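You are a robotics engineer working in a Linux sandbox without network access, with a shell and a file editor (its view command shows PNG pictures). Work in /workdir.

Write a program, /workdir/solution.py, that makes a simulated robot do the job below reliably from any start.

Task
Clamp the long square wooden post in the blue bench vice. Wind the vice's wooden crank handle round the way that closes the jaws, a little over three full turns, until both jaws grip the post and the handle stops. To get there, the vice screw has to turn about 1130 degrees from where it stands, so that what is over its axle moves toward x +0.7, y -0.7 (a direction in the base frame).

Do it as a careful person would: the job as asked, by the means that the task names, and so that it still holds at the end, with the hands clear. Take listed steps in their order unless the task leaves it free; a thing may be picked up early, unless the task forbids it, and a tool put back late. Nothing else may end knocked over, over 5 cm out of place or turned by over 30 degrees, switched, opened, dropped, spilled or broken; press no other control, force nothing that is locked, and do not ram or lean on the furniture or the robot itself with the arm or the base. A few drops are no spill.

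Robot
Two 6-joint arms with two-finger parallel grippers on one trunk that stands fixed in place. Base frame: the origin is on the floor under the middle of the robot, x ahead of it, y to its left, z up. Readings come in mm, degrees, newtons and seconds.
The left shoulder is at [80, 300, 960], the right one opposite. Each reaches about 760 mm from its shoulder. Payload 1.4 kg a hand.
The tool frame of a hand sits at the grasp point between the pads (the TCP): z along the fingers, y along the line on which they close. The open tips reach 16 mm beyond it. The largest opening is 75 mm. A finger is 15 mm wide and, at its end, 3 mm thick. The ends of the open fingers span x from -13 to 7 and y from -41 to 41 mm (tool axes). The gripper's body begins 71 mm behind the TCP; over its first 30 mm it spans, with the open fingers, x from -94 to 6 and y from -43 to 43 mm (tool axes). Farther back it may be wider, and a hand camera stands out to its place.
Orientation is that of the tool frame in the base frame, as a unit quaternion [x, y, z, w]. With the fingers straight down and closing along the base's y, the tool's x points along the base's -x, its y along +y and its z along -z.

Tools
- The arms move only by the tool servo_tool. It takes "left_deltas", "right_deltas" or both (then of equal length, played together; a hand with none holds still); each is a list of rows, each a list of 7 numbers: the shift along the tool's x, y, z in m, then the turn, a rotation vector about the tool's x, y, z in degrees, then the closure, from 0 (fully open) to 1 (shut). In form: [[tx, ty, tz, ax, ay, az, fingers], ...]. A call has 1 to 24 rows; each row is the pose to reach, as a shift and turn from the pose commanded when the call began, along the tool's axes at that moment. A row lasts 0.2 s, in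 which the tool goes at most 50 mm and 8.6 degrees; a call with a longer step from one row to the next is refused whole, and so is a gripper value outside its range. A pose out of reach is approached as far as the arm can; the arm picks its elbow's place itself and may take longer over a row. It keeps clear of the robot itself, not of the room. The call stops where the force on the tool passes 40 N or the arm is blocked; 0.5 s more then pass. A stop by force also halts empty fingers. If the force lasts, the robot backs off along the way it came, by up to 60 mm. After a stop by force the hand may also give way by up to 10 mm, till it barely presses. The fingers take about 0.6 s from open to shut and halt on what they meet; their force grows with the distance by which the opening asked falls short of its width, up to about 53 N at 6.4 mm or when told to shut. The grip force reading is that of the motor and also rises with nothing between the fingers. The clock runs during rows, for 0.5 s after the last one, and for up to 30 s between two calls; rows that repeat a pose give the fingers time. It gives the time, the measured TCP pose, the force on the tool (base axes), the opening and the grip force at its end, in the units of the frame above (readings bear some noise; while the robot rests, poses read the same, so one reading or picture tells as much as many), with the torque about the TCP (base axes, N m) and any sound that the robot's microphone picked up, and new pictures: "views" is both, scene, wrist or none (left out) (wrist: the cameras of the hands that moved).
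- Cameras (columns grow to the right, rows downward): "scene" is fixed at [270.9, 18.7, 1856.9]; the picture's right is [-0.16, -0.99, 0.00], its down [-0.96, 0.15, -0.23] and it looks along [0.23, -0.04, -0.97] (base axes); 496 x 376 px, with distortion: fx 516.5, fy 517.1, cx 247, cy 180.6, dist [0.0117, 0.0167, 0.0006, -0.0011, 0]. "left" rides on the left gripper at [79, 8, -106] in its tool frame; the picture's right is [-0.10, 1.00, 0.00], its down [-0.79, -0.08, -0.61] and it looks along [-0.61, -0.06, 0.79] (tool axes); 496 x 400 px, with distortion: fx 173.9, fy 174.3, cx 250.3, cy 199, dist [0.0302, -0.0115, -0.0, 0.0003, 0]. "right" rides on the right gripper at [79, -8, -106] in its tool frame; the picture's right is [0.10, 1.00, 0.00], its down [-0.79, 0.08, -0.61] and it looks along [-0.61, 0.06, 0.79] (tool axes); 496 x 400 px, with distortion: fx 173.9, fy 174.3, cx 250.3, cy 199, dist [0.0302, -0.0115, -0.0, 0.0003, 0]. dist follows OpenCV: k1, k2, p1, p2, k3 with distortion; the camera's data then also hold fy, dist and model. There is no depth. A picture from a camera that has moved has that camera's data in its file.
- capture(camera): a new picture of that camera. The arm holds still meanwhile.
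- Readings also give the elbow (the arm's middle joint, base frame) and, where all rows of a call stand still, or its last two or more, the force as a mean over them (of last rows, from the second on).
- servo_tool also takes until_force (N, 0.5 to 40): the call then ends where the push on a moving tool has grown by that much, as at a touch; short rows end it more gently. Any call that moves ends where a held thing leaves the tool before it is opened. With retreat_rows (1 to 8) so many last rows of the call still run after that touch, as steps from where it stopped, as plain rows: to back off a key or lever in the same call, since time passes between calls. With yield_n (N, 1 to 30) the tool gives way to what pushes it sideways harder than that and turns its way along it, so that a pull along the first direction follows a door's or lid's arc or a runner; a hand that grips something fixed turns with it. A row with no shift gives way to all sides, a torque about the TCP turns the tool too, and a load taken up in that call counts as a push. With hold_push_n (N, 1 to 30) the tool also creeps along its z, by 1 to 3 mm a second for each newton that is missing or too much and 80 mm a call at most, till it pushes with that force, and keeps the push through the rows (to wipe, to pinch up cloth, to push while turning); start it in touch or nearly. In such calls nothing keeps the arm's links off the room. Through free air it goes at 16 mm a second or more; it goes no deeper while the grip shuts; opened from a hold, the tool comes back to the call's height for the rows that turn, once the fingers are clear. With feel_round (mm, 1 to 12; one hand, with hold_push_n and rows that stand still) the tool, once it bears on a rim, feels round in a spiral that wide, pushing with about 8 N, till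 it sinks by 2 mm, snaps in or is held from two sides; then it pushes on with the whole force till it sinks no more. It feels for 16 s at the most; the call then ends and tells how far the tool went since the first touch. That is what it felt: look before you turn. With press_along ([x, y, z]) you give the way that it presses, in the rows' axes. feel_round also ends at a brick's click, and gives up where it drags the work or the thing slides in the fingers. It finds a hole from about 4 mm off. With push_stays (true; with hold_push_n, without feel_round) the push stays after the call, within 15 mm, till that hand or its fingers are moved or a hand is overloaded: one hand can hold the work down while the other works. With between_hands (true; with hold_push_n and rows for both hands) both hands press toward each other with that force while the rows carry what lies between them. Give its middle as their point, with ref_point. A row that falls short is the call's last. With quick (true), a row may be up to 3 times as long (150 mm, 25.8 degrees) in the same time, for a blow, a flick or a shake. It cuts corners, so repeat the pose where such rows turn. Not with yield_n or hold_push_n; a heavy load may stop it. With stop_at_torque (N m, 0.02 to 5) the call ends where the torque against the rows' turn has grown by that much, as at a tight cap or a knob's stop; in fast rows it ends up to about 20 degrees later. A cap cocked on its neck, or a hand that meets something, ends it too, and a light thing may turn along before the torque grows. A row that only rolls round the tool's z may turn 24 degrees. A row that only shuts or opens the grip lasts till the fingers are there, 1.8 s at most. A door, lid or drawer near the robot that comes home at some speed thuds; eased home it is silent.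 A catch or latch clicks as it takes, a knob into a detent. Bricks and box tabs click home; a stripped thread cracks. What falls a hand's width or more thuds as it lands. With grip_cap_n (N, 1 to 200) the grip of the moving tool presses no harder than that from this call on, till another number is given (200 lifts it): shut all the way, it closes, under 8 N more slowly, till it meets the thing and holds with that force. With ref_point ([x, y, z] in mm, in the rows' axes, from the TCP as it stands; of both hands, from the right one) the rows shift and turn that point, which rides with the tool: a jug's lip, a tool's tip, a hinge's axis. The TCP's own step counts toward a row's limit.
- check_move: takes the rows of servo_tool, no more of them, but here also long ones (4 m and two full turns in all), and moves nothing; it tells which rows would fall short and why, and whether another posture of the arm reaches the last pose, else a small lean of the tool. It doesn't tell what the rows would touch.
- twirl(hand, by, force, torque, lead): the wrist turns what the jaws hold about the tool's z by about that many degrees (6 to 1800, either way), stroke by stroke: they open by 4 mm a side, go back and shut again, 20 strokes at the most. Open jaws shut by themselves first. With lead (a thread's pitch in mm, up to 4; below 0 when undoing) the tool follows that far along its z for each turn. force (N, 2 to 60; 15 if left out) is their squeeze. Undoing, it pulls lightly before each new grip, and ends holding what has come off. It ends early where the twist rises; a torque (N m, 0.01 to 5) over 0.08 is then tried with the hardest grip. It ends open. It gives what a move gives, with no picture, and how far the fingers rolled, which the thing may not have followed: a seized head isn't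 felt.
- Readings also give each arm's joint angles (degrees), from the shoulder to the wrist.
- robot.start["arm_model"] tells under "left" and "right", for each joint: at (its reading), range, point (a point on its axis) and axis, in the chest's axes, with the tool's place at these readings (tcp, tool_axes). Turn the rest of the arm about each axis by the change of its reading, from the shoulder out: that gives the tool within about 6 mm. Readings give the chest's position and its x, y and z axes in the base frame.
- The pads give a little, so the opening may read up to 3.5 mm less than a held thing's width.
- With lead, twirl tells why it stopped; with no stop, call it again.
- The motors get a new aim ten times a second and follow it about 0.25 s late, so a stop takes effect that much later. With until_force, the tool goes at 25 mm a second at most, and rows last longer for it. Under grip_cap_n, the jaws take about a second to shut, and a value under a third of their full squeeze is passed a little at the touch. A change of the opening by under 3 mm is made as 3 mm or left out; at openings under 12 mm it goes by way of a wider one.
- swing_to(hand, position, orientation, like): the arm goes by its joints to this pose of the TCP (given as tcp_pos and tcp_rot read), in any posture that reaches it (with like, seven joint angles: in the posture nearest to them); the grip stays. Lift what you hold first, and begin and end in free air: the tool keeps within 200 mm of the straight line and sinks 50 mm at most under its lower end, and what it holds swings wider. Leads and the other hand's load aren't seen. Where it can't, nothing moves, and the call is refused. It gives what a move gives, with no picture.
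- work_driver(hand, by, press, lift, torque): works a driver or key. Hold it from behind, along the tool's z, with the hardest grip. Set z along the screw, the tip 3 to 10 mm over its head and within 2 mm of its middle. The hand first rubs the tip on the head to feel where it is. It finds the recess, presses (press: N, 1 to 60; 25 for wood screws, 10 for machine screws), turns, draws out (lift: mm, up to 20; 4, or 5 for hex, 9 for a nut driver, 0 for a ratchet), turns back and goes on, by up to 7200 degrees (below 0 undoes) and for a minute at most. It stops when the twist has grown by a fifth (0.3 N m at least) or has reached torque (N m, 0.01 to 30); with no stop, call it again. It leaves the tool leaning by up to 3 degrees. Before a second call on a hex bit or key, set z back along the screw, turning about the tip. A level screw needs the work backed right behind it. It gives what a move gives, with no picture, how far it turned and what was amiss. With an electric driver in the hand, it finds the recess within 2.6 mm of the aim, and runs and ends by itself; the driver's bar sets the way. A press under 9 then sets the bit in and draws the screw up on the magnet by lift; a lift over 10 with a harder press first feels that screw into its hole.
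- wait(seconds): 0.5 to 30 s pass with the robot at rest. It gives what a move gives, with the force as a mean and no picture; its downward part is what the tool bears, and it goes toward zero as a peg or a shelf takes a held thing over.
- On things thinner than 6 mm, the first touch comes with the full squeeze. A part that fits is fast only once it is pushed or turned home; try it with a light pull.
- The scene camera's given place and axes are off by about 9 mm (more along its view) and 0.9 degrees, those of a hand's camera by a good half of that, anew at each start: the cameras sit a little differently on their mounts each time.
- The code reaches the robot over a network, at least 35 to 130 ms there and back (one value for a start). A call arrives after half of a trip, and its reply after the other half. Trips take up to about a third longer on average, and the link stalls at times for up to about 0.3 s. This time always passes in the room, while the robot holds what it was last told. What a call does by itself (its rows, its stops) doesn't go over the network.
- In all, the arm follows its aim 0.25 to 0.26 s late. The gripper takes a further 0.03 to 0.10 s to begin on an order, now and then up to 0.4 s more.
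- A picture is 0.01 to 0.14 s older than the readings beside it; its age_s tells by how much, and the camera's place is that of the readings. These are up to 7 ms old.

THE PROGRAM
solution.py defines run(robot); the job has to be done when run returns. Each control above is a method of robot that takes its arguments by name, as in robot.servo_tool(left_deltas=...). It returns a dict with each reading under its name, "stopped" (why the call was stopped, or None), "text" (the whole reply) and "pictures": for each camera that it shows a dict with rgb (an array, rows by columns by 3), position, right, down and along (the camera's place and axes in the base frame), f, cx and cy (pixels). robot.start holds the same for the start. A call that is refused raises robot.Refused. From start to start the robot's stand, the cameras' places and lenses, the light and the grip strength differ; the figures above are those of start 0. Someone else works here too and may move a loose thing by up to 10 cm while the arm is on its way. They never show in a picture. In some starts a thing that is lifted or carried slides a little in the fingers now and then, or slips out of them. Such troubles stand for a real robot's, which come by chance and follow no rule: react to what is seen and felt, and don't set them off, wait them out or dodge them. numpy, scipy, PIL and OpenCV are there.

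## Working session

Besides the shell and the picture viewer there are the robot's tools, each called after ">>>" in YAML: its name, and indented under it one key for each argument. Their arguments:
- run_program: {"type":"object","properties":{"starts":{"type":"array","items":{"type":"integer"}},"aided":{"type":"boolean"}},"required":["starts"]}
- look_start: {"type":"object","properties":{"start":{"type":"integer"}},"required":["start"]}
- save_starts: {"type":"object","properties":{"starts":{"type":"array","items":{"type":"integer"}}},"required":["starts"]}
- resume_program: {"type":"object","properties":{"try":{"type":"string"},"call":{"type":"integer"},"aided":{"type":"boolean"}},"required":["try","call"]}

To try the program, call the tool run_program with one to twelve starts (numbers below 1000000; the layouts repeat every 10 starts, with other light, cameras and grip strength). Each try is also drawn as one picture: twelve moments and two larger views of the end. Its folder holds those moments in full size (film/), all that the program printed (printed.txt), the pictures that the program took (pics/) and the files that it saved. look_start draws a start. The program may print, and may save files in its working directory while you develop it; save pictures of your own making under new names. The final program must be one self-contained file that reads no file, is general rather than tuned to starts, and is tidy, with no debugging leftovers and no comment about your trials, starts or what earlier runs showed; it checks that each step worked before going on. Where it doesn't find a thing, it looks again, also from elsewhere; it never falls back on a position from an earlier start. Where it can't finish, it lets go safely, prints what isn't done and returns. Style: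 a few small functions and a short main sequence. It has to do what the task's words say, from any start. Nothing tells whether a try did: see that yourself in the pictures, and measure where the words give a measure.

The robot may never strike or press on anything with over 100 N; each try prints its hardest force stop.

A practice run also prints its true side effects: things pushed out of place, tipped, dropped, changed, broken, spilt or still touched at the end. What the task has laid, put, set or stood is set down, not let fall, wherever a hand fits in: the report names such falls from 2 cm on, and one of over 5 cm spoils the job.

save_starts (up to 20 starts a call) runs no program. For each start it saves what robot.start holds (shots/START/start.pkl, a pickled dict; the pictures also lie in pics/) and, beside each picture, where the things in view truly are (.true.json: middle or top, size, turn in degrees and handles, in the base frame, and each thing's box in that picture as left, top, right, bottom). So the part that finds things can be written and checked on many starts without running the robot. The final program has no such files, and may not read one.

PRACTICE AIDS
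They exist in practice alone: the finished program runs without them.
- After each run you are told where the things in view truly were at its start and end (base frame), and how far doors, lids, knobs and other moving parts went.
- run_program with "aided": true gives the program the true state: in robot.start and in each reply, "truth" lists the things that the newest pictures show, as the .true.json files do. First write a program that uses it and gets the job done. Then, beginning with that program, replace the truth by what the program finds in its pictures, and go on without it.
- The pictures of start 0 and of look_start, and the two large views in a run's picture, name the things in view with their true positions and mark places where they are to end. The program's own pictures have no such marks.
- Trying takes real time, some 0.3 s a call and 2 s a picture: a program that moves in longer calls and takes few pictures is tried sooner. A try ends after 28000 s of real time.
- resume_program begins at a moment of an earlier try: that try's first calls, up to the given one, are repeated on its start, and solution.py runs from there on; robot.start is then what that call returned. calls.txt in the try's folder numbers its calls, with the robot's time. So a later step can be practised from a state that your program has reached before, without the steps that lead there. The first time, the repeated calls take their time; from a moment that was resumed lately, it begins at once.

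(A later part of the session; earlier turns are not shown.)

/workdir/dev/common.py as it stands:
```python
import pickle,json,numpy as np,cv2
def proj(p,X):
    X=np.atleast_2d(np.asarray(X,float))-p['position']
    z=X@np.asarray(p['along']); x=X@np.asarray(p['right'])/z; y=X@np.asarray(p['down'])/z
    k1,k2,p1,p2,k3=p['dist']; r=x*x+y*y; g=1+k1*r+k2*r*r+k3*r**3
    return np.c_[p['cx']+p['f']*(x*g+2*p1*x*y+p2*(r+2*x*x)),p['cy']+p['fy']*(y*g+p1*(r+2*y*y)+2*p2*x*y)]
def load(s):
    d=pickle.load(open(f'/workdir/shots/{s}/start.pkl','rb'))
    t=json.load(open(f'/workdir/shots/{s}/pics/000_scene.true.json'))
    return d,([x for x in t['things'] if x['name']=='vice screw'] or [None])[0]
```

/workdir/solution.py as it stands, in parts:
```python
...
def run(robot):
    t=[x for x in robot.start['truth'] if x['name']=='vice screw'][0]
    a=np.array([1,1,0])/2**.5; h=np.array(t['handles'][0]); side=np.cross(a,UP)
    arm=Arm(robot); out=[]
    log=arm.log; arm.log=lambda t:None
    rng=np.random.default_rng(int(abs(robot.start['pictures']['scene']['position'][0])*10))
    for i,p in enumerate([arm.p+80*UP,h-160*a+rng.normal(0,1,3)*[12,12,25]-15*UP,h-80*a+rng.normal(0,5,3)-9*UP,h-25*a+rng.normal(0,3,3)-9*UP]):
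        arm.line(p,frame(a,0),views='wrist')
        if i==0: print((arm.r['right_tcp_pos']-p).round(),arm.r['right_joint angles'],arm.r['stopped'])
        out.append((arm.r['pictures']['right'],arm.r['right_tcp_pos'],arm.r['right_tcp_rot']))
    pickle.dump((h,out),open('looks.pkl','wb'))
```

View /tmp/m0.png

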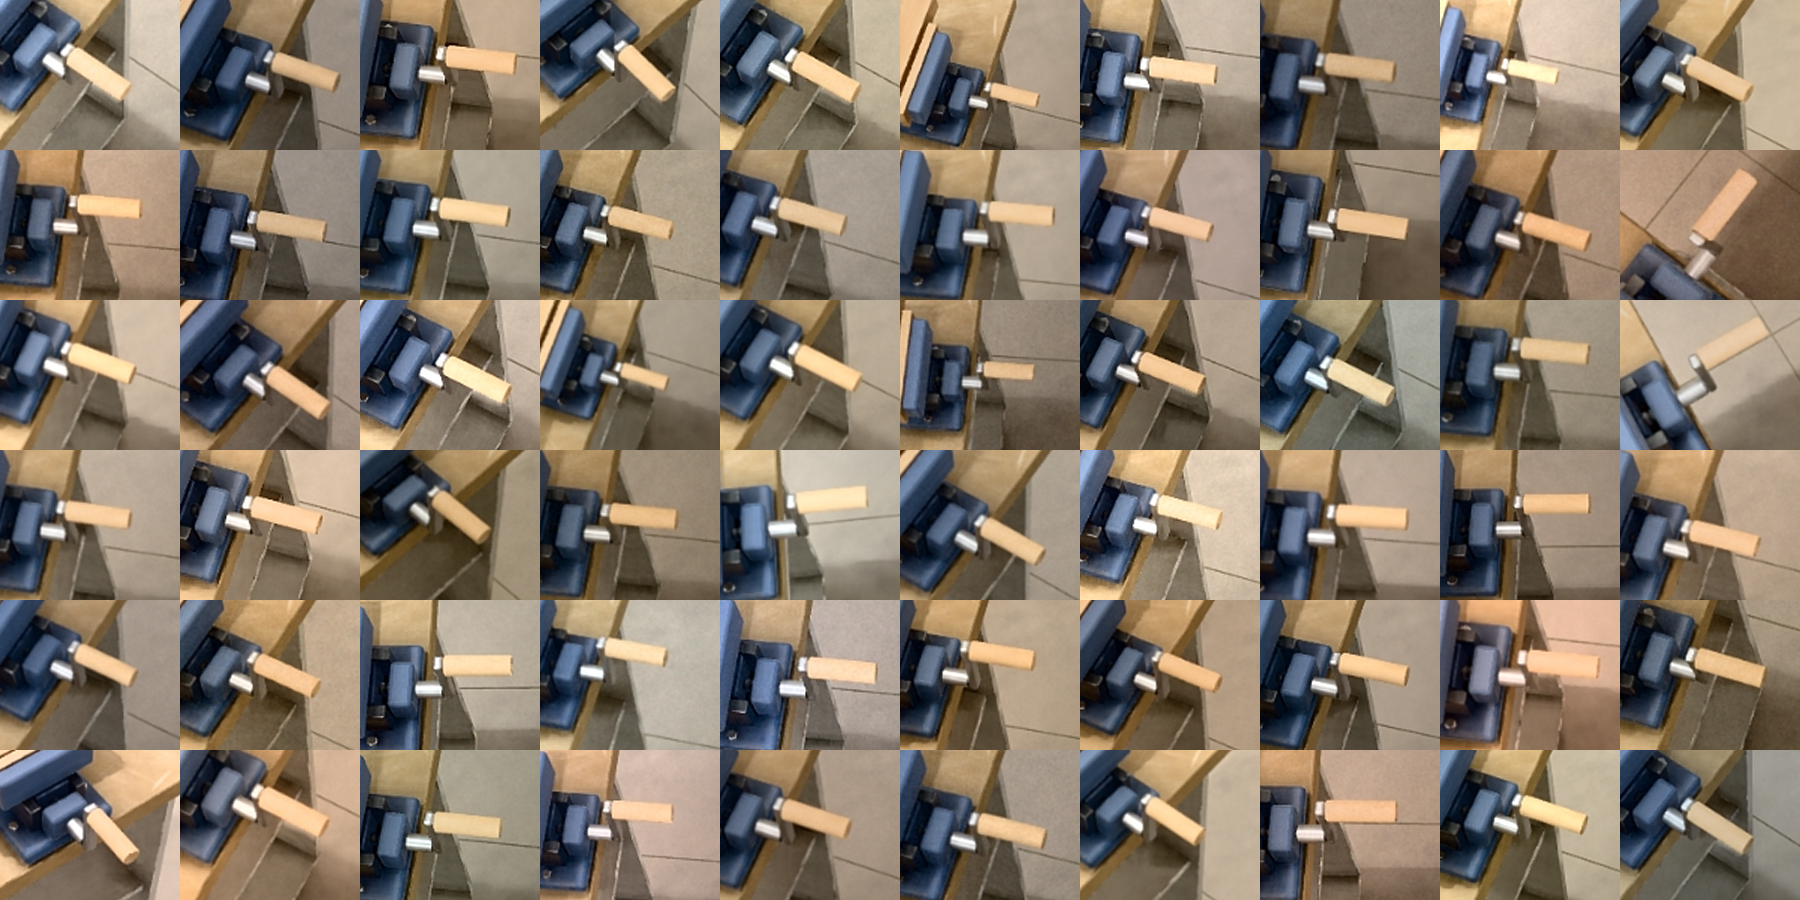

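View /tmp/m1.png

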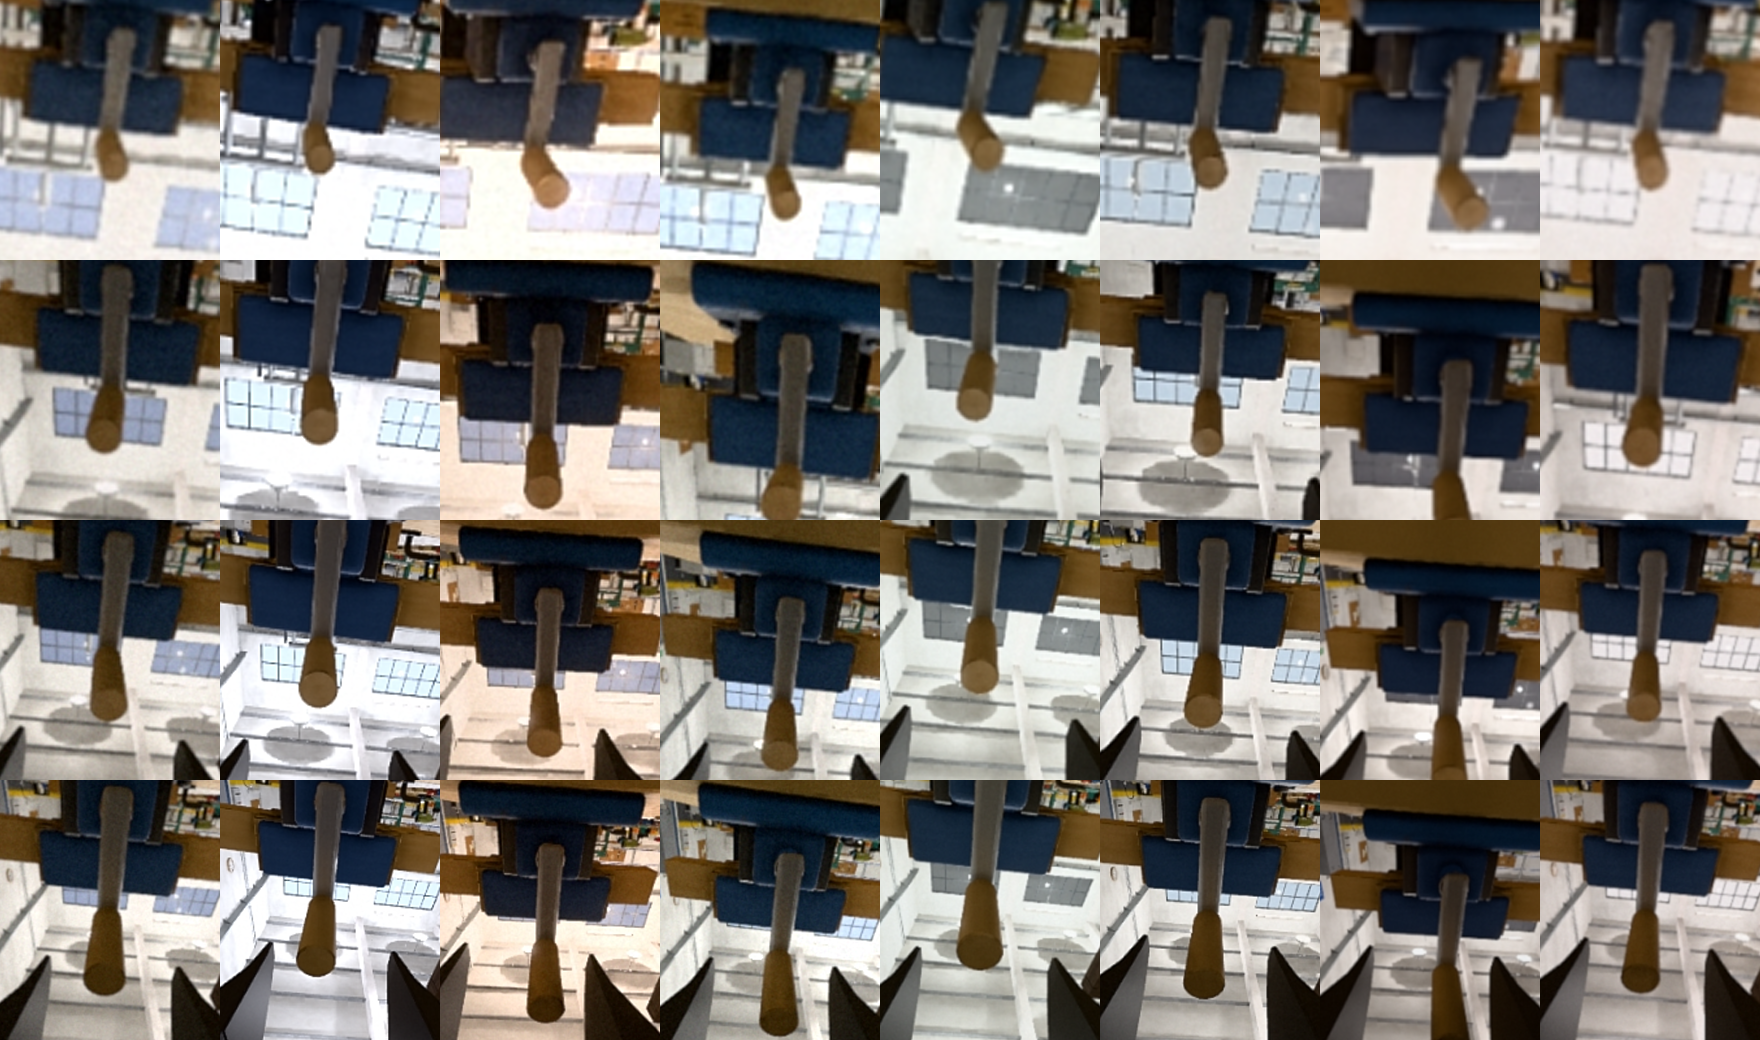

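```bash
cd /workdir; cat > dev/vis.py <<'E'
import cv2
import numpy as np
from scipy.optimize import least_squares
from scipy.spatial.transform import Rotation as Rot

UP = np.array([0.0, 0.0, 1.0])
SIDE = np.array([1.0, -1.0, 0.0]) / np.sqrt(2)  # the way the crank's top has to move
AXIS = np.cross(UP, SIDE)                       # along the screw, into the vice
HANDLE_WIDTH, HANDLE_LENGTH, CRANK_RADIUS = 24.0, 80.0, 70.0
BEARING_DEPTH = 85.0


def spoke(angle):
    """Unit vector(s) from the screw to a handle at this crank angle (0 is up)."""
    angle = np.radians(angle)[..., None]
    return np.cos(angle) * UP + np.sin(angle) * SIDE


RING = spoke(np.arange(0.0, 360.0, 15.0))


def project(pic, points):
    axes = np.array([pic["right"], pic["down"], pic["along"]])
    lens = np.array([[pic["f"], 0, pic["cx"]], [0, pic.get("fy", pic["f"]), pic["cy"]], [0, 0, 1]])
    local = (np.reshape(points, (-1, 3)) - pic["position"]) @ axes.T
    dist = np.array(pic.get("dist", np.zeros(5)), float)
    return cv2.projectPoints(local, np.zeros(3), np.zeros(3), lens, dist)[0][:, 0]


def sample(image, pixels):
    return cv2.remap(image, pixels[None].astype(np.float32), None, cv2.INTER_LINEAR).mean()


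def wooden_outlines(rgb):
    """Outlines of convex, warm-coloured patches, at many thresholds."""
    red, _, blue = cv2.split(cv2.GaussianBlur(rgb, (0, 0), 0.7))
    for warmth in (red - blue, red - blue / 2, 200 * (red - blue) / (red + blue + 60)):
        for level in range(10, 200, 4):
            mask = cv2.morphologyEx(np.uint8(warmth > level), cv2.MORPH_OPEN, np.ones((3, 3)))
            for outline in cv2.findContours(mask, cv2.RETR_EXTERNAL, cv2.CHAIN_APPROX_NONE)[0]:
                area = cv2.contourArea(outline)
                if 70 < area < 5000 and area > 0.88 * cv2.contourArea(cv2.convexHull(outline)):
                    yield outline[:, 0]


def fit_handle(pic, outline):
    """Middle of the handle that would show this outline, and the relative misfit."""
    rims = np.vstack([RING * HANDLE_WIDTH / 2 + end * AXIS * HANDLE_LENGTH / 2 for end in (-1, 1)])
    ways = np.array([RING @ UP, RING @ SIDE])
    extents = (outline @ ways).max(axis=0) + 0.3
    size = np.sqrt(cv2.contourArea(outline))

    def misfit(pose):
        seen = project(pic, pose[:3] + Rot.from_rotvec(pose[3:], degrees=True).apply(rims))
        return np.r_[(seen @ ways).max(axis=0) - extents, 0.3 * pose[3:]]

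    u, v = outline.mean(axis=0) - (pic["cx"], pic["cy"])
    ray = np.array([u, v, pic["f"]]) @ [pic["right"], pic["down"], pic["along"]]
    guess = pic["position"] + ray * np.sqrt(HANDLE_WIDTH * HANDLE_LENGTH) / size
    fit = least_squares(misfit, np.r_[guess, 0, 0, 0], method="lm", ftol=1e-3)
    return fit.x[:3], np.sqrt(np.mean(fit.fun ** 2)) / size


def find_bearing(pic, blue, handle):
    """Crank angle that puts the steel hub amid the vice's blue, and how well it does."""
    def match(angle):
        hub = handle - CRANK_RADIUS * spoke(angle)
        around = sample(blue, project(pic, hub + BEARING_DEPTH * AXIS + 22 * RING))
        arm = np.linspace(handle, hub, 12)[:, None] + 4 * RING[::6] + AXIS * HANDLE_LENGTH / 2
        return around - 2*sample(blue, project(pic, arm))
    angle = max(np.arange(-180.0, 180.0, 2.0), key=match)
    return angle, match(angle)


def cands(pic):
    rgb = pic["rgb"].astype(np.float32)
    edges = np.sqrt(sum((cv2.Sobel(rgb, -1, dx, 1 - dx) ** 2).sum(axis=2) for dx in (0, 1)))
    balanced = cv2.GaussianBlur(rgb, (0, 0), 1.0) / rgb.mean(axis=(0, 1))
    blue = np.float32(balanced[..., 2] > 1.3 * balanced[..., 0] + 0.02)
    out=[]
    for o in wooden_outlines(rgb):
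        h,m=fit_handle(pic,o)
        if m<0.06:
            out.append((h,m,sample(edges,o),*find_bearing(pic,blue,h)))
    return out
E
cat > /tmp/a.py <<'E'
import sys,glob,time; sys.path.insert(0,'dev')
from common import *
from vis import *
B=np.array([AXIS,SIDE,UP])
def rep(tag,p,h):
    t=time.time(); C=cands(p); t=time.time()-t
    u=proj(p,h)[0]
    ok=[np.linalg.norm(c[0]-h)<100 and np.linalg.norm(proj(p,c[0])[0]-u)<35 for c in C]
    G=[c for c,o in zip(C,ok) if o]; F=[c for c,o in zip(C,ok) if not o]
    s=f'{tag} {t:.1f}s n={len(G)} '
    if G:
        c=max(G,key=lambda c:c[2]*(1-c[1]/0.1)); s+=f'{(B@(c[0]-h)).round()} m {c[1]:.3f} e {c[2]:.0f} ang {c[3]} b {c[4]:.2f}'
    if F:
        c=max(F,key=lambda c:c[4]); s+=f' | F{len(F)} {(B@(c[0]-h)).round()} m {c[1]:.3f} e {c[2]:.0f} b {c[4]:.2f}' if c[4]>.1 else ''
    print(s)
for s in range(60):
    d,t=load(s); rep(s,d['pictures']['scene'],np.array(t['handles'][0]))
for f in sorted(glob.glob('runs/004*/looks.pkl')):
    h,out=pickle.load(open(f,'rb'))
    for o in out: rep(f[14:16],o[0],h)
E
python3 /tmp/a.py
```

```text
0 0.8s n=9 [ 22.   5. -17.] m 0.017 e 499 ang -30.0 b 1.00
1 0.7s n=9 [ -1.  29. -41.] m 0.014 e 427 ang 26.0 b 1.00 | F10 [ 15.  59. -97.] m 0.019 e 263 b 1.00
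2 1.0s n=18 [ -5.  21. -14.] m 0.012 e 492 ang -28.0 b 1.00 | F10 [ 10.  53. -99.] m 0.017 e 190 b 1.00
3 1.0s n=13 [ 28.  25. -47.] m 0.012 e 669 ang -30.0 b 1.00 | F18 [ 41.  40. -89.] m 0.016 e 406 b 1.00
4 0.8s n=13 [ 14.   8. -25.] m 0.013 e 584 ang -30.0 b 1.00 | F3 [  38.   36. -107.] m 0.015 e 125 b 1.00
5 0.9s n=10 [ -5.   7. -99.] m 0.015 e 433 ang 34.0 b 1.00 | F15 [   1.   22. -132.] m 0.019 e 412 b 1.00
6 0.8s n=10 [ 23.  18. -54.] m 0.014 e 522 ang -30.0 b 1.00 | F7 [ 31.  31. -96.] m 0.009 e 273 b 1.00
7 0.8s n=10 [ 25.  18. -38.] m 0.012 e 359 ang 28.0 b 1.00 | F11 [ 37.  45. -95.] m 0.013 e 217 b 1.00
8 0.3s n=4 [ 34.  21. -59.] m 0.025 e 357 ang 40.0 b 1.00 | F1 [  47.   46. -129.] m 0.019 e 225 b 1.00
9 0.5s n=4 [ 24.   9. -39.] m 0.016 e 429 ang 36.0 b 1.00 | F3 [  48.   37. -100.] m 0.012 e 227 b 1.00
10 0.7s n=13 [  8.  27. -21.] m 0.009 e 370 ang 30.0 b 1.00 | F6 [ 19.  58. -80.] m 0.009 e 260 b 1.00
11 0.8s n=12 [ 11.  13. -47.] m 0.012 e 444 ang -26.0 b 1.00 | F11 [  25.   41. -112.] m 0.020 e 204 b 1.00
12 0.7s n=17 [  5.  21. -21.] m 0.008 e 508 ang -26.0 b 1.00 | F9 [  22.   59. -102.] m 0.021 e 163 b 1.00
13 0.5s n=9 [ 32.  29. -69.] m 0.011 e 406 ang 34.0 b 1.00 | F6 [  42.   48. -106.] m 0.014 e 186 b 1.00
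14 0.6s n=5 [ 48.  34. -76.] m 0.013 e 434 ang 38.0 b 1.00 | F13 [ 54.  44. -98.] m 0.015 e 323 b 1.00
15 0.8s n=12 [  0.  39. -50.] m 0.010 e 303 ang 32.0 b 1.00 | F10 [  6.  59. -84.] m 0.013 e 198 b 1.00
16 0.7s n=8 [ 32.  28. -64.] m 0.010 e 427 ang 32.0 b 1.00 | F11 [  43.   48. -100.] m 0.020 e 241 b 1.00
17 1.1s n=23 [  9.  12. -49.] m 0.009 e 639 ang 32.0 b 1.00 | F11 [ 16.  24. -96.] m 0.013 e 292 b 1.00
18 0.8s n=13 [  2.  11. -40.] m 0.014 e 421 ang -26.0 b 1.00 | F12 [ 15.  34. -94.] m 0.015 e 277 b 1.00
19 1.2s n=17 [  2.  -0. -20.] m 0.015 e 361 ang 88.0 b 1.00 | F4 [  208.   502. -2066.] m 0.051 e 226 b 1.00
20 0.5s n=7 [ 30.  29. -47.] m 0.018 e 487 ang -28.0 b 1.00 | F6 [ 43.  48. -95.] m 0.011 e 256 b 1.00
21 0.9s n=10 [  6.  19. -72.] m 0.012 e 572 ang -28.0 b 1.00 | F16 [  13.   29. -100.] m 0.019 e 414 b 1.00
22 0.6s n=8 [  8.  20. -52.] m 0.016 e 595 ang -32.0 b 1.00 | F2 [ 20.  35. -99.] m 0.015 e 265 b 1.00
23 0.7s n=8 [ 21.  27. -89.] m 0.017 e 484 ang 34.0 b 1.00 | F17 [  25.   34. -114.] m 0.019 e 469 b 1.00
24 0.8s n=13 [ 21.  24. -38.] m 0.013 e 520 ang -28.0 b 1.00 | F8 [ 38.  48. -98.] m 0.020 e 298 b 1.00
25 0.9s n=17 [  4.  21. -53.] m 0.011 e 451 ang 44.0 b 1.00 | F16 [  11.   39. -106.] m 0.015 e 417 b 1.00
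26 0.8s n=9 [ 44.  17. -66.] m 0.011 e 658 ang -28.0 b 1.00 | F12 [ 50.  23. -84.] m 0.015 e 504 b 1.00
27 0.7s n=9 [ 30.  12. -68.] m 0.010 e 682 ang 30.0 b 1.00 | F11 [  40.   23. -100.] m 0.020 e 387 b 1.00
28 0.9s n=15 [  5.  38. -25.] m 0.007 e 318 ang 28.0 b 1.00 | F12 [ 15.  66. -78.] m 0.015 e 220 b 1.00
29 0.9s n=11 [ -9.  32. -48.] m 0.015 e 216 ang 110.0 b 1.00 | F3 [-11.  50. -91.] m 0.020 e 150 b 0.63
30 0.8s n=11 [ 31.  30. -54.] m 0.011 e 369 ang 36.0 b 1.00 | F11 [  43.   54. -102.] m 0.018 e 224 b 1.00
31 0.5s n=4 [ 19.  23. -39.] m 0.020 e 394 ang 34.0 b 1.00 | F2 [ 32.  41. -89.] m 0.013 e 232 b 1.00
32 0.7s n=6 [ 52.  40. -65.] m 0.015 e 492 ang 18.0 b 0.96 | F15 [ 60.  52. -90.] m 0.021 e 397 b 0.96
33 0.8s n=16 [ 14.  10. -16.] m 0.007 e 415 ang 28.0 b 1.00 | F14 [  33.   48. -100.] m 0.018 e 218 b 1.00
34 0.8s n=19 [  4.  35. -36.] m 0.012 e 230 ang 38.0 b 1.00 | F8 [  298.   642. -1471.] m 0.041 e 555 b 1.00
35 0.8s n=10 [  7.  12. -57.] m 0.019 e 480 ang 16.0 b 1.00 | F11 [  27.   42. -127.] m 0.020 e 262 b 1.00
36 0.3s n=4 [  9.  19. -11.] m 0.022 e 362 ang 32.0 b 1.00
37 0.9s n=22 [  5.   7. -15.] m 0.011 e 329 ang 36.0 b 1.00 | F10 [ 19.  44. -95.] m 0.019 e 151 b 1.00
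38 0.9s n=16 [  5.  49. -59.] m 0.009 e 323 ang 38.0 b 1.00 | F19 [  8.  65. -89.] m 0.016 e 314 b 1.00
39 0.6s n=9 [ 12.  -7. -36.] m 0.015 e 412 ang 34.0 b 1.00 | F5 [ 28.  18. -95.] m 0.012 e 252 b 1.00
40 1.0s n=7 [ 26.  28. -34.] m 0.013 e 547 ang 22.0 b 1.00 | F18 [ 43.  55. -86.] m 0.013 e 385 b 1.00
41 0.6s n=8 [ 24.  24. -52.] m 0.015 e 501 ang 32.0 b 1.00 | F9 [ 38.  45. -93.] m 0.016 e 287 b 1.00
42 0.8s n=21 [  2.  25. -50.] m 0.010 e 358 ang 36.0 b 1.00 | F9 [  7.  45. -94.] m 0.015 e 190 b 1.00
43 0.6s n=5 [ 37.  45. -32.] m 0.008 e 355 ang 38.0 b 1.00 | F9 [ 54.  85. -97.] m 0.044 e 211 b 1.00
44 0.9s n=18 [ -2.  21. -49.] m 0.009 e 401 ang 32.0 b 1.00 | F11 [   7.   44. -101.] m 0.010 e 267 b 1.00
45 1.0s n=13 [ 29.  47. -45.] m 0.006 e 349 ang 40.0 b 1.00 | F13 [ 40.  74. -88.] m 0.021 e 173 b 1.00
46 0.7s n=2 [ 25.  37. -63.] m 0.010 e 455 ang 32.0 b 1.00 | F16 [ 31.  49. -84.] m 0.018 e 347 b 1.00
47 0.9s n=12 [ 14.  32. -55.] m 0.011 e 421 ang 38.0 b 1.00 | F17 [ 25.  54. -97.] m 0.020 e 237 b 1.00
48 0.5s n=8 [-10.  12.  -5.] m 0.014 e 267 ang 34.0 b 1.00 | F5 [-49. -58. 204.] m 0.040 e 192 b 1.00
49 0.8s n=15 [ 16.  20. -41.] m 0.013 e 636 ang -34.0 b 1.00 | F8 [  29.   36. -102.] m 0.017 e 294 b 1.00
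50 0.6s n=4 [ 24.  32. -65.] m 0.011 e 569 ang 10.0 b 1.00 | F7 [ 36.  43. -89.] m 0.017 e 480 b 1.00
51 0.5s n=8 [ 19.  32. -37.] m 0.013 e 369 ang -30.0 b 1.00
52 0.8s n=16 [ 15.  15. -50.] m 0.009 e 418 ang 34.0 b 1.00 | F12 [  25.   39. -105.] m 0.013 e 254 b 1.00
53 0.7s n=11 [ 27.  47. -72.] m 0.011 e 311 ang 38.0 b 1.00 | F9 [ 31.  57. -92.] m 0.010 e 225 b 1.00
54 0.8s n=10 [ 34.  20. -45.] m 0.014 e 389 ang 36.0 b 1.00 | F13 [ 46.  39. -84.] m 0.015 e 264 b 1.00
55 0.8s n=13 [  9.  10. -45.] m 0.015 e 446 ang -26.0 b 1.00 | F15 [  22.   36. -106.] m 0.018 e 239 b 1.00
56 0.9s n=4 [ 35.  13. -30.] m 0.025 e 555 ang -2.0 b 1.00 | F18 [ 60.  44. -91.] m 0.027 e 390 b 1.00
57 0.9s n=20 [ 16.  12. -11.] m 0.010 e 372 ang 38.0 b 1.00 | F10 [ 28.  44. -85.] m 0.014 e 190 b 1.00
58 0.5s n=5 [ 20.  43. -60.] m 0.014 e 485 ang 36.0 b 1.00 | F8 [ 28.  60. -93.] m 0.015 e 390 b 1.00
59 0.6s n=9 [ 27.  10. -46.] m 0.013 e 588 ang -30.0 b 1.00 | F7 [  43.   29. -106.] m 0.019 e 288 b 1.00
10 4.3s n=10 [-17.   1. -16.] m 0.018 e 622 ang -2.0 b 0.83 | F140 [ 459. 1038.  -19.] m 0.052 e 63 b 1.00
10 3.6s n=19 [19.  1. -8.] m 0.023 e 452 ang -2.0 b 0.83 | F91 [ 303.  -99. -100.] m 0.053 e 284 b 0.67
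10 3.2s n=18 [10.  0. -9.] m 0.028 e 573 ang 0.0 b 0.83 | F87 [509. 121. -97.] m 0.055 e 113 b 0.68
10 3.4s n=21 [13.  1. -4.] m 0.016 e 513 ang 0.0 b 0.80 | F82 [ 97.  87. -54.] m 0.055 e 38 b 0.70
16 4.3s n=14 [ 15.   9. -14.] m 0.018 e 771 ang 0.0 b 0.84 | F115 [ 94. 645. -20.] m 0.053 e 187 b 0.99
16 3.9s n=20 [ 23.   7. -14.] m 0.017 e 841 ang -2.0 b 0.85 | F106 [574. 630. -69.] m 0.053 e 231 b 0.62
16 3.9s n=21 [ 22.   7. -14.] m 0.021 e 812 ang 4.0 b 0.83 | F102 [ 67.  85. -58.] m 0.058 e 38 b 0.68
16 3.2s n=23 [ 22.   7. -10.] m 0.021 e 621 ang -2.0 b 0.83 | F71 [624. 592. -65.] m 0.018 e 230 b 0.62
19 4.5s n=14 [5. 2. 2.] m 0.020 e 728 ang -2.0 b 0.76 | F124 [259. 858.  35.] m 0.057 e 124 b 1.00
19 2.9s n=13 [20. -1. 30.] m 0.025 e 541 ang -4.0 b 0.82 | F71 [340. 722. 103.] m 0.047 e 120 b 1.00
19 2.9s n=12 [ 6.  0. 23.] m 0.016 e 594 ang -2.0 b 0.83 | F77 [600. 976. 171.] m 0.052 e 96 b 1.00
19 2.9s n=15 [17. -1. 30.] m 0.014 e 465 ang -2.0 b 0.83 | F77 [224.  -5. 196.] m 0.032 e 34 b 0.72
3/ 4.8s n=13 [  8. -16.  17.] m 0.011 e 842 ang 2.0 b 0.84 | F156 [242. 823.   6.] m 0.051 e 123 b 1.00
3/ 3.8s n=22 [ -6. -13.  24.] m 0.019 e 457 ang 0.0 b 0.86 | F102 [479. 850. 140.] m 0.048 e 120 b 1.00
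3/ 3.2s n=20 [ -1. -11.  25.] m 0.023 e 563 ang 0.0 b 0.83 | F83 [249. -16. 144.] m 0.045 e 33 b 0.66
3/ 2.8s n=23 [  2. -11.  23.] m 0.022 e 500 ang 2.0 b 0.83 | F65 [ 70. -15.  72.] m 0.031 e 49 b 0.82
4/ 4.0s n=16 [ -4.  13. -24.] m 0.017 e 601 ang 4.0 b 0.85 | F102 [113. 675. -21.] m 0.052 e 133 b 1.00
4/ 3.1s n=18 [  7.   9. -35.] m 0.024 e 542 ang -2.0 b 0.84 | F73 [ 504.  578. -116.] m 0.030 e 205 b 0.62
4/ 3.1s n=20 [ 10.   7. -28.] m 0.017 e 564 ang 0.0 b 0.83 | F72 [ 86. -77. -77.] m 0.056 e 54 b 0.63
4/ 3.2s n=20 [  8.   7. -25.] m 0.013 e 619 ang -2.0 b 0.68 | F84 [  6.   7. -31.] m 0.036 e 613 b 0.82
5/ 3.7s n=13 [  8.   1. -10.] m 0.018 e 696 ang 0.0 b 0.83 | F105 [ 487. 1035.   11.] m 0.060 e 50 b 1.00
5/ 3.4s n=17 [13.  0. -4.] m 0.025 e 775 ang 0.0 b 0.87 | F101 [337. 728.  27.] m 0.057 e 112 b 0.96
5/ 3.3s n=20 [ 9.  2. -5.] m 0.028 e 694 ang -2.0 b 0.83 | F87 [607. 597. -22.] m 0.044 e 198 b 0.61
5/ 2.9s n=23 [14.  1. -0.] m 0.017 e 545 ang -2.0 b 0.83 | F69 [250. 152.  64.] m 0.055 e 62 b 0.82
7/ 4.1s n=14 [ -7. -26.  11.] m 0.013 e 391 ang -2.0 b 0.77 | F116 [ 203. -170.  -62.] m 0.042 e 242 b 0.75
7/ 2.9s n=17 [ -2. -21.  43.] m 0.015 e 640 ang 0.0 b 0.83 | F81 [ 651. 1059.  153.] m 0.058 e 61 b 1.00
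7/ 3.0s n=5 [-10. -19.  34.] m 0.027 e 564 ang -4.0 b 0.83 | F88 [394. 703. 133.] m 0.048 e 100 b 0.93
7/ 3.4s n=9 [ 11. -20.  48.] m 0.028 e 281 ang 2.0 b 0.80 | F98 [549. 841. 171.] m 0.055 e 82 b 0.97
8/ 4.7s n=13 [15. -1. -7.] m 0.012 e 631 ang 2.0 b 0.81 | F150 [406. 953. -18.] m 0.052 e 116 b 1.00
8/ 3.7s n=19 [20.  2. -3.] m 0.018 e 613 ang -2.0 b 0.83 | F104 [573. 939.  92.] m 0.057 e 95 b 1.00
8/ 3.4s n=19 [ 5.  3. -6.] m 0.018 e 550 ang 0.0 b 0.83 | F96 [ 657. 1003.   93.] m 0.059 e 75 b 1.00
8/ 3.1s n=23 [18.  3.  2.] m 0.015 e 432 ang 2.0 b 0.82 | F82 [127.   8.  62.] m 0.046 e 24 b 0.69
```

```bash
cd /workdir; cat > /tmp/a.py <<'E'
import sys,glob,time; sys.path.insert(0,'dev')
from common import *
from vis import *
ims=[]
for f in sorted(glob.glob('runs/004*/looks.pkl')):
    h,out=pickle.load(open(f,'rb'))
    p,tcp,q=out[3]; R=Rot.from_quat(q)
    im=p['rgb'][...,::-1].copy()
    for u in proj(p,np.vstack([h+RING*12+e*AXIS*38 for e in(-1,1)])): im[int(round(u[1])),int(round(u[0]))]=(0,0,255)
    for u in proj(p,tcp+R.apply([[0,37.5,16],[0,-37.5,16],[0,0,0]])): cv2.circle(im,(int(u[0]),int(u[1])),2,(0,255,0),-1)
    cv2.putText(im,f,(3,390),0,.5,(0,255,255))
    print(f,R.inv().apply(h-tcp).round(1),R.inv().apply(p['position']-tcp).round(1),R.inv().apply(p['along']).round(3),p['f'],p['cx'],p['cy'],p['age_s'])
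    ims.append(im)
cv2.imwrite('/tmp/m0.png',np.vstack([np.hstack(ims[:4]),np.hstack(ims[4:])]))
E
python3 /tmp/a.py
```

```text
runs/004_start10/looks.pkl [-1.7 -1.8 27.3] [  80.1   -7.5 -105.8] [-0.61  0.06  0.79] 173.9 250.3 199.0 0.117
runs/004_start16/looks.pkl [-7.3 -5.4 28.7] [  80.4   -7.7 -105.8] [-0.61   0.059  0.79 ] 173.9 250.3 199.0 0.025
runs/004_start19/looks.pkl [-5.1  2.3 30.1] [  80.7   -8.3 -106.1] [-0.61  0.06  0.79] 173.9 250.3 199.0 0.038
runs/004_start3/looks.pkl [-0.6 -4.9 30. ] [  80.2   -7.8 -105.9] [-0.609  0.059  0.791] 173.9 250.3 199.0 0.089
runs/004_start4/looks.pkl [-2.2  2.3 27. ] [  80.1   -7.8 -106. ] [-0.609  0.057  0.791] 173.9 250.3 199.0 0.026
runs/004_start5/looks.pkl [-6.3 -3.5 23.3] [  80.    -7.9 -106.1] [-0.61   0.059  0.791] 173.9 250.3 199.0 0.126
runs/004_start7/looks.pkl [-7.  -2.6 23.5] [  80.6   -8.1 -106.1] [-0.611  0.059  0.79 ] 173.9 250.3 199.0 0.096
runs/004_start8/looks.pkl [-9.9 -1.9 27.9] [  80.5   -7.1 -106.5] [-0.61   0.059  0.79 ] 173.9 250.3 199.0 0.032
```

View /tmp/m0.png

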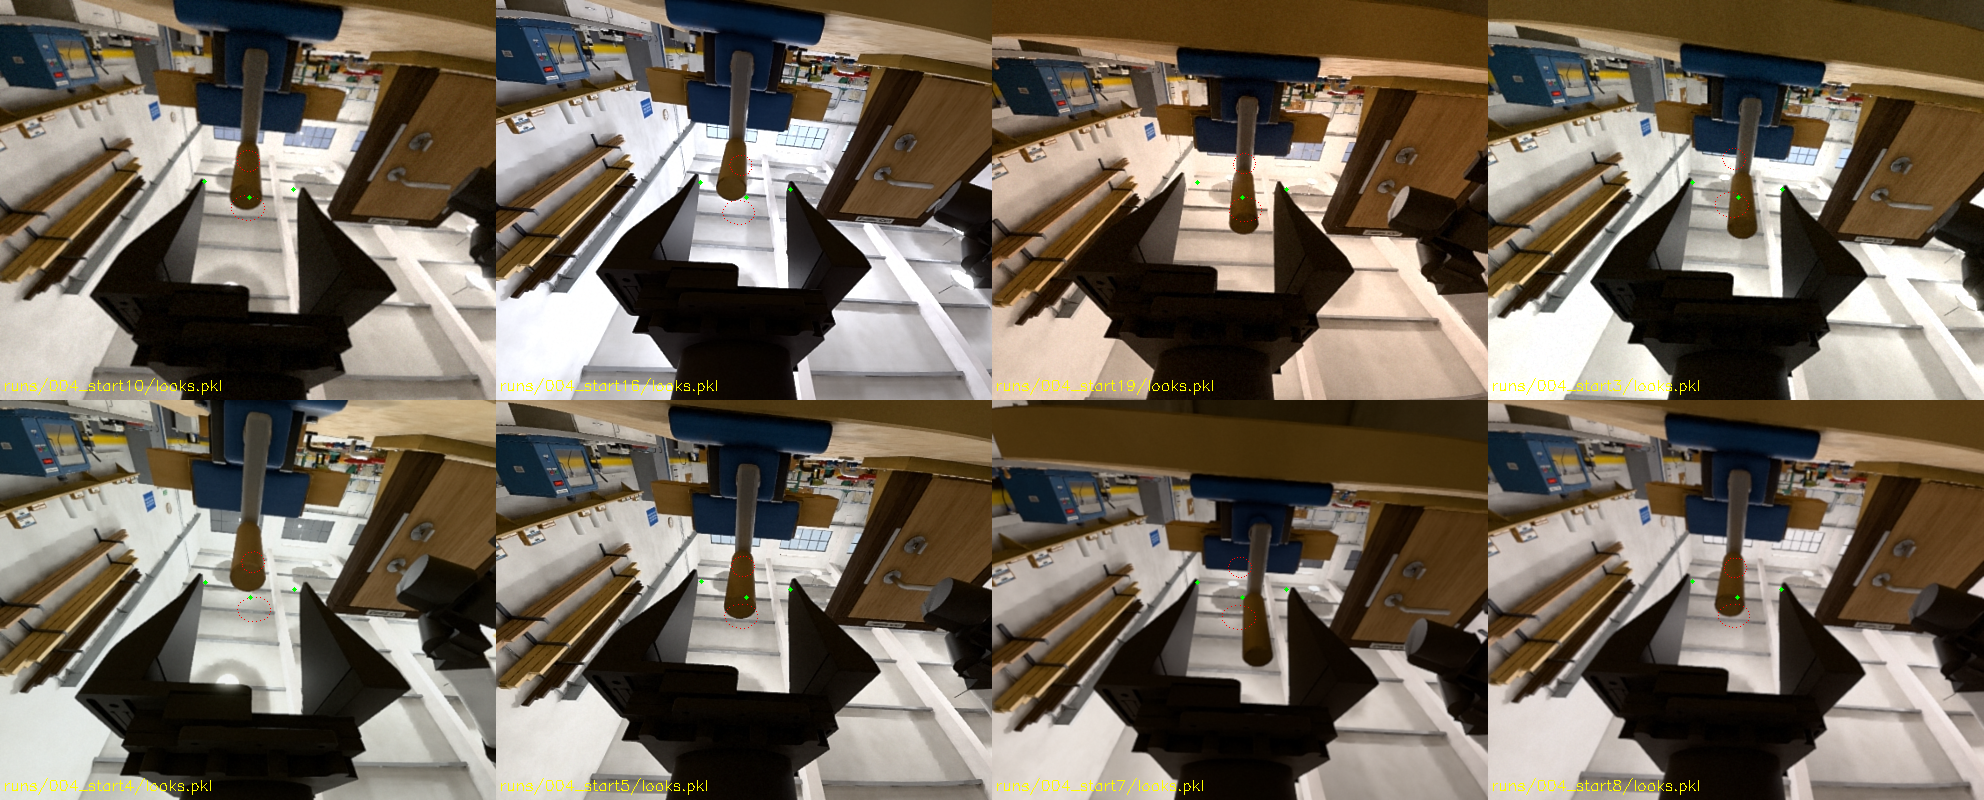

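```bash
cd /workdir; cat > /tmp/a.py <<'E'
import sys,glob,time; sys.path.insert(0,'dev')
from common import *
from vis import *
import vis
from scipy.ndimage import map_coordinates as mc, gaussian_filter1d as gf
L=[]
for s in range(0,60,2):
    d,t=load(s); p=d['pictures']['scene']; h=np.array(t['handles'][0])
    C=[c for c in cands(p) if np.linalg.norm(c[0]-h)<120]
    c=max(C,key=lambda c:c[2]*(1-c[1]/0.1))[0]
    c=p['position']+(c-p['position'])*np.linalg.norm(h-p['position'])/np.linalg.norm(c-p['position'])
    v=(c-p['position']); v/=np.linalg.norm(v); w=np.cross(v,AXIS); w/=np.linalg.norm(w); n=np.cross(w,AXIS)
    def edge(dirn,lo,hi):
        ts=np.arange(lo,hi,.1); u=proj(p,c+ts[:,None]*dirn)
        g=sum(gf(mc(p['rgb'][...,k].astype(float),[u[:,1],u[:,0]],order=3),8,order=1)**2 for k in range(3))
        return ts[g.argmax()]
    W=edge(w,6,18)+edge(-w,6,18); l=edge(AXIS,30,50)+edge(-AXIS,30,50)
    L.append((W,l,l-W*abs(v@AXIS)/abs(v@n),*(np.array([AXIS,SIDE,UP])@(c-h))))
print(np.median(L,0).round(1),np.std(L,0).round(1))
ims=[]
for f in sorted(glob.glob('runs/004*/looks.pkl')):
    h,out=pickle.load(open(f,'rb'))
    ims.append(np.hstack([cv2.resize(o[0]['rgb'][150:220,165:335,::-1],None,fx=2,fy=2,interpolation=cv2.INTER_CUBIC) for o in out]))
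cv2.imwrite('/tmp/m0.png',np.vstack(ims))
E
python3 /tmp/a.py
```

```text
[23.8 81.9 75.9  4.8  2.3  4.2] [ 1.2  1.6  2.3 10.5  7.   3.5]
```

View /tmp/m0.png

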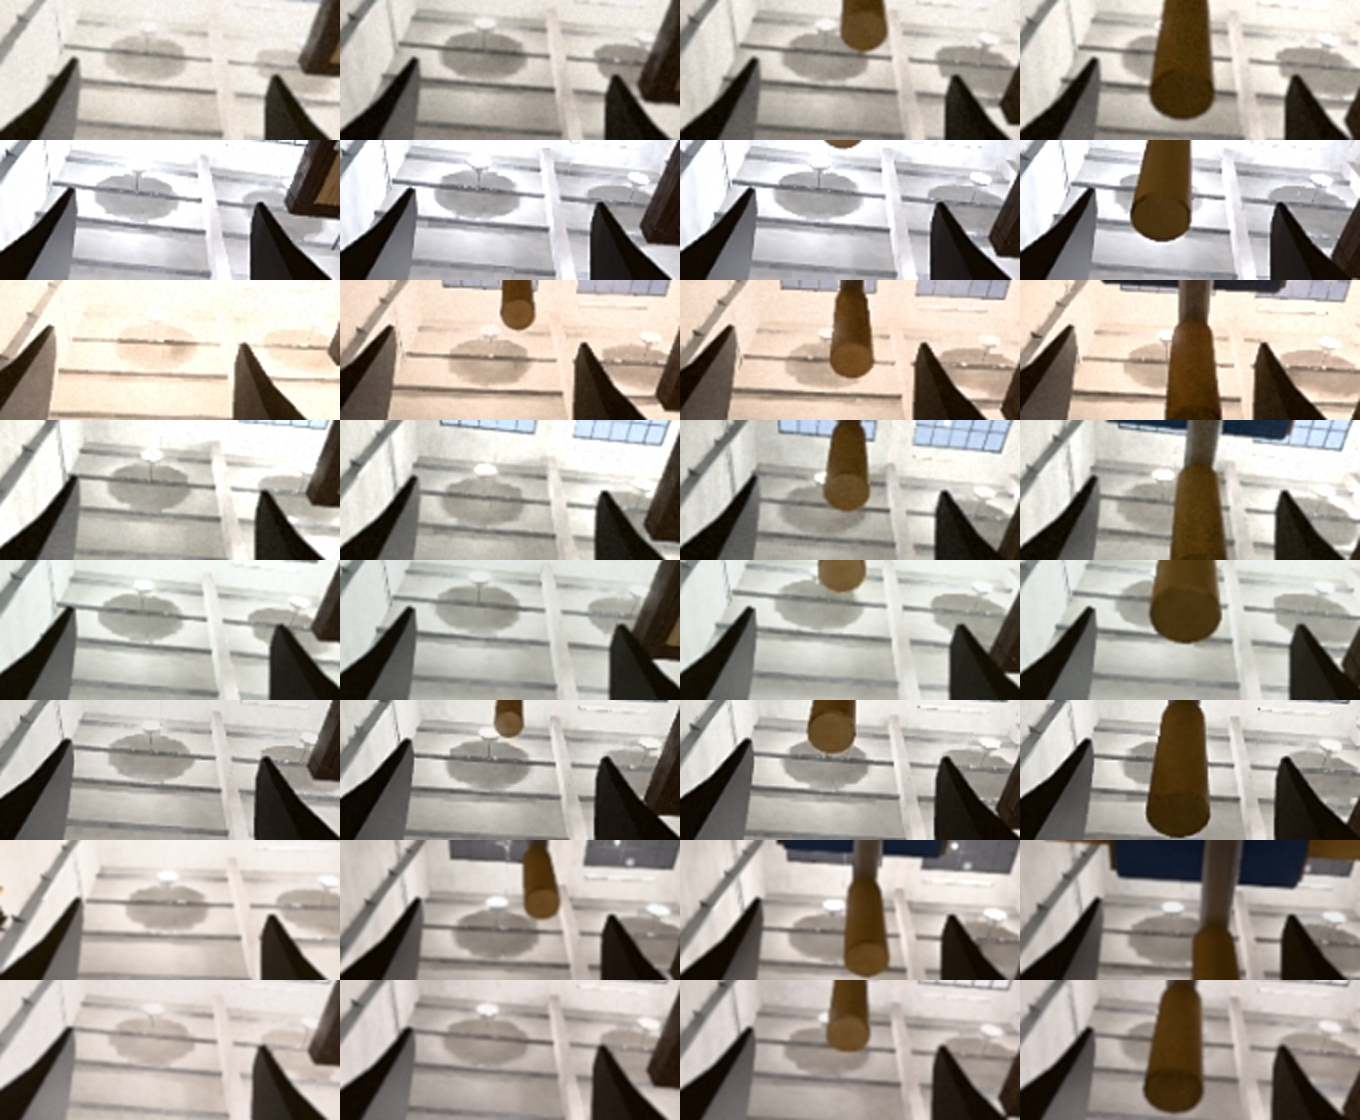

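```bash
cd /workdir; cat > dev/ik.py <<'E'
import sys; sys.path.insert(0,'/workdir/dev')
from common import *
from vis import *
d,t=load(1); M=d['arm_model']['right']
J=[0,1,3,4,5,6]
def fk(q):
    p=np.array(M['tcp']); R=np.array(M['tool_axes']).T
    for j,v in list(zip(J,q))[::-1]:
        r=Rot.from_rotvec(np.array(M['axis'][j])*np.radians(v-M['at'][j])).as_matrix()
        p=M['point'][j]+r@(p-M['point'][j]); R=r@R
    return p+[0,0,960],R
def ik(p,R,q0):
    def f(q):
        a,b=fk(q); return np.r_[a-p,200*Rot.from_matrix(R.T@b).as_rotvec()]
    return least_squares(f,q0,method='lm').x
def frame(roll,lean=0,yaw=0): return Rot.from_rotvec(UP*yaw,degrees=True).as_matrix()@Rot.from_rotvec(-SIDE*lean,degrees=True).as_matrix()@np.c_[-UP,np.cross(AXIS,-UP),AXIS]@Rot.from_euler('z',roll,degrees=True).as_matrix()
if __name__=='__main__':
  for h in [(548,-18,995),(583,-53,995),(619,-18,995)]:
    for off in [(0,0,0),(0,0,-35),(-15,-20,-35),(-15,20,-35),(15,20,45)]:
      for lean in [0,5]:
        c=np.array(h)-70*UP+np.array(off)@[AXIS,SIDE,UP]; Q=[]
        for base in [0,180]:
            for roll in range(-100,101,20):
                R=frame(roll,lean); Q.append(ik(c+70*spoke(np.array(base+roll*1.))+10*R[:,0],R,[20,45,110,-60,60,roll]))
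        print(h,off,lean,np.min(Q,0).round(),np.max(Q,0).round())
  for back,dz in [(170,-30),(190,-70),(150,-30),(95,-45),(80,-70)]:
    print(back,dz,ik(np.array((548,-18,995))-back*AXIS+dz*UP,frame(0),[20,45,110,-60,60,0]).round())
E
python3 dev/ik.py
```

```text
(548, -18, 995) (0, 0, 0) 0 [  12.   26.  105.  -82.   57. -100.] [ 38.  54. 126. -55.  83. 100.]
(548, -18, 995) (0, 0, 0) 5 [  12.   24.  105.  -73.   57. -102.] [ 38.  50. 126. -44.  84.  99.]
(548, -18, 995) (0, 0, -35) 0 [  12.   32.  103.  -87.   57. -100.] [ 38.  61. 126. -61.  83. 100.]
(548, -18, 995) (0, 0, -35) 5 [  12.   29.  104.  -79.   57. -102.] [ 38.  57. 126. -51.  84.  99.]
(548, -18, 995) (-15, -20, -35) 0 [  13.   29.  110.  -90.   58. -100.] [ 41.  59. 130. -64.  86. 100.]
(548, -18, 995) (-15, -20, -35) 5 [  13.   26.  111.  -82.   58. -102.] [ 41.  54. 130. -54.  86.  99.]
(548, -18, 995) (-15, 20, -35) 0 [   9.   31.  103.  -90.   54. -100.] [ 35.  61. 129. -62.  80. 100.]
(548, -18, 995) (-15, 20, -35) 5 [   9.   28.  104.  -81.   54. -103.] [ 35.  57. 129. -52.  80.  98.]
(548, -18, 995) (15, 20, 45) 0 [  11.   24.   98.  -71.   56. -100.] [ 36.  50. 122. -43.  81. 100.]
(548, -18, 995) (15, 20, 45) 5 [  11.   22.   97.  -62.   56. -103.] [ 36.  47. 121. -33.  81.  98.]
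(583, -53, 995) (0, 0, 0) 0 [   7.   29.   95.  -80.   52. -100.] [ 31.  58. 124. -52.  76. 100.]
(583, -53, 995) (0, 0, 0) 5 [   7.   27.   96.  -71.   52. -103.] [ 31.  55. 124. -41.  76.  98.]
(583, -53, 995) (0, 0, -35) 0 [   7.   35.   93.  -85.   52. -100.] [ 31.  64. 123. -58.  76. 100.]
(583, -53, 995) (0, 0, -35) 5 [   7.   32.   95.  -77.   52. -103.] [ 31.  60. 123. -48.  76.  98.]
(583, -53, 995) (-15, -20, -35) 0 [   8.   32.  101.  -89.   53. -100.] [ 34.  61. 128. -61.  79. 100.]
(583, -53, 995) (-15, -20, -35) 5 [   8.   28.  102.  -81.   53. -103.] [ 34.  57. 128. -51.  79.  98.]
(583, -53, 995) (-15, 20, -35) 0 [   4.   34.   93.  -87.   49. -100.] [ 28.  64. 125. -58.  73. 100.]
(583, -53, 995) (-15, 20, -35) 5 [   4.   31.   94.  -79.   49. -103.] [ 28.  60. 126. -48.  73.  98.]
(583, -53, 995) (15, 20, 45) 0 [   6.   27.   88.  -69.   51. -100.] [ 29.  55. 119. -40.  74. 100.]
(583, -53, 995) (15, 20, 45) 5 [   6.   25.   86.  -60.   51. -103.] [ 29.  52. 118. -30.  74.  98.]
(619, -18, 995) (0, 0, 0) 0 [  10.   37.   80.  -72.   55. -100.] [ 33.  65. 110. -45.  78. 100.]
(619, -18, 995) (0, 0, 0) 5 [  10.   35.   81.  -63.   55. -103.] [ 33.  61. 110. -35.  78.  98.]
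(619, -18, 995) (0, 0, -35) 0 [  10.   42.   78.  -76.   55. -100.] [ 33.  70. 109. -51.  78. 100.]
(619, -18, 995) (0, 0, -35) 5 [  10.   39.   80.  -68.   55. -103.] [ 33.  67. 109. -41.  78.  98.]
(619, -18, 995) (-15, -20, -35) 0 [  11.   39.   87.  -80.   56. -100.] [ 35.  67. 115. -55.  80. 100.]
(619, -18, 995) (-15, -20, -35) 5 [  11.   36.   89.  -72.   56. -103.] [ 35.  63. 115. -45.  80.  98.]
(619, -18, 995) (-15, 20, -35) 0 [   7.   41.   78.  -78.   52. -100.] [ 30.  70. 112. -51.  75. 100.]
(619, -18, 995) (-15, 20, -35) 5 [   7.   38.   80.  -70.   53. -103.] [ 30.  67. 112. -42.  75.  98.]
(619, -18, 995) (15, 20, 45) 0 [   9.   36.   71.  -62.   54. -100.] [ 31.  63. 104. -34.  76. 100.]
(619, -18, 995) (15, 20, 45) 5 [   9.   34.   70.  -53.   54. -103.] [ 31.  60. 104. -24.  76.  98.]
170 -30 [ 10.   6. 156. -72.  55.   0.]
190 -70 [  7.  17. 161. -89.  52.   0.]
150 -30 [ 12.   9. 152. -71.  57.   0.]
95 -45 [ 18.  20. 142. -72.  63.   0.]
80 -70 [ 19.  28. 139. -77.  64.   0.]
```

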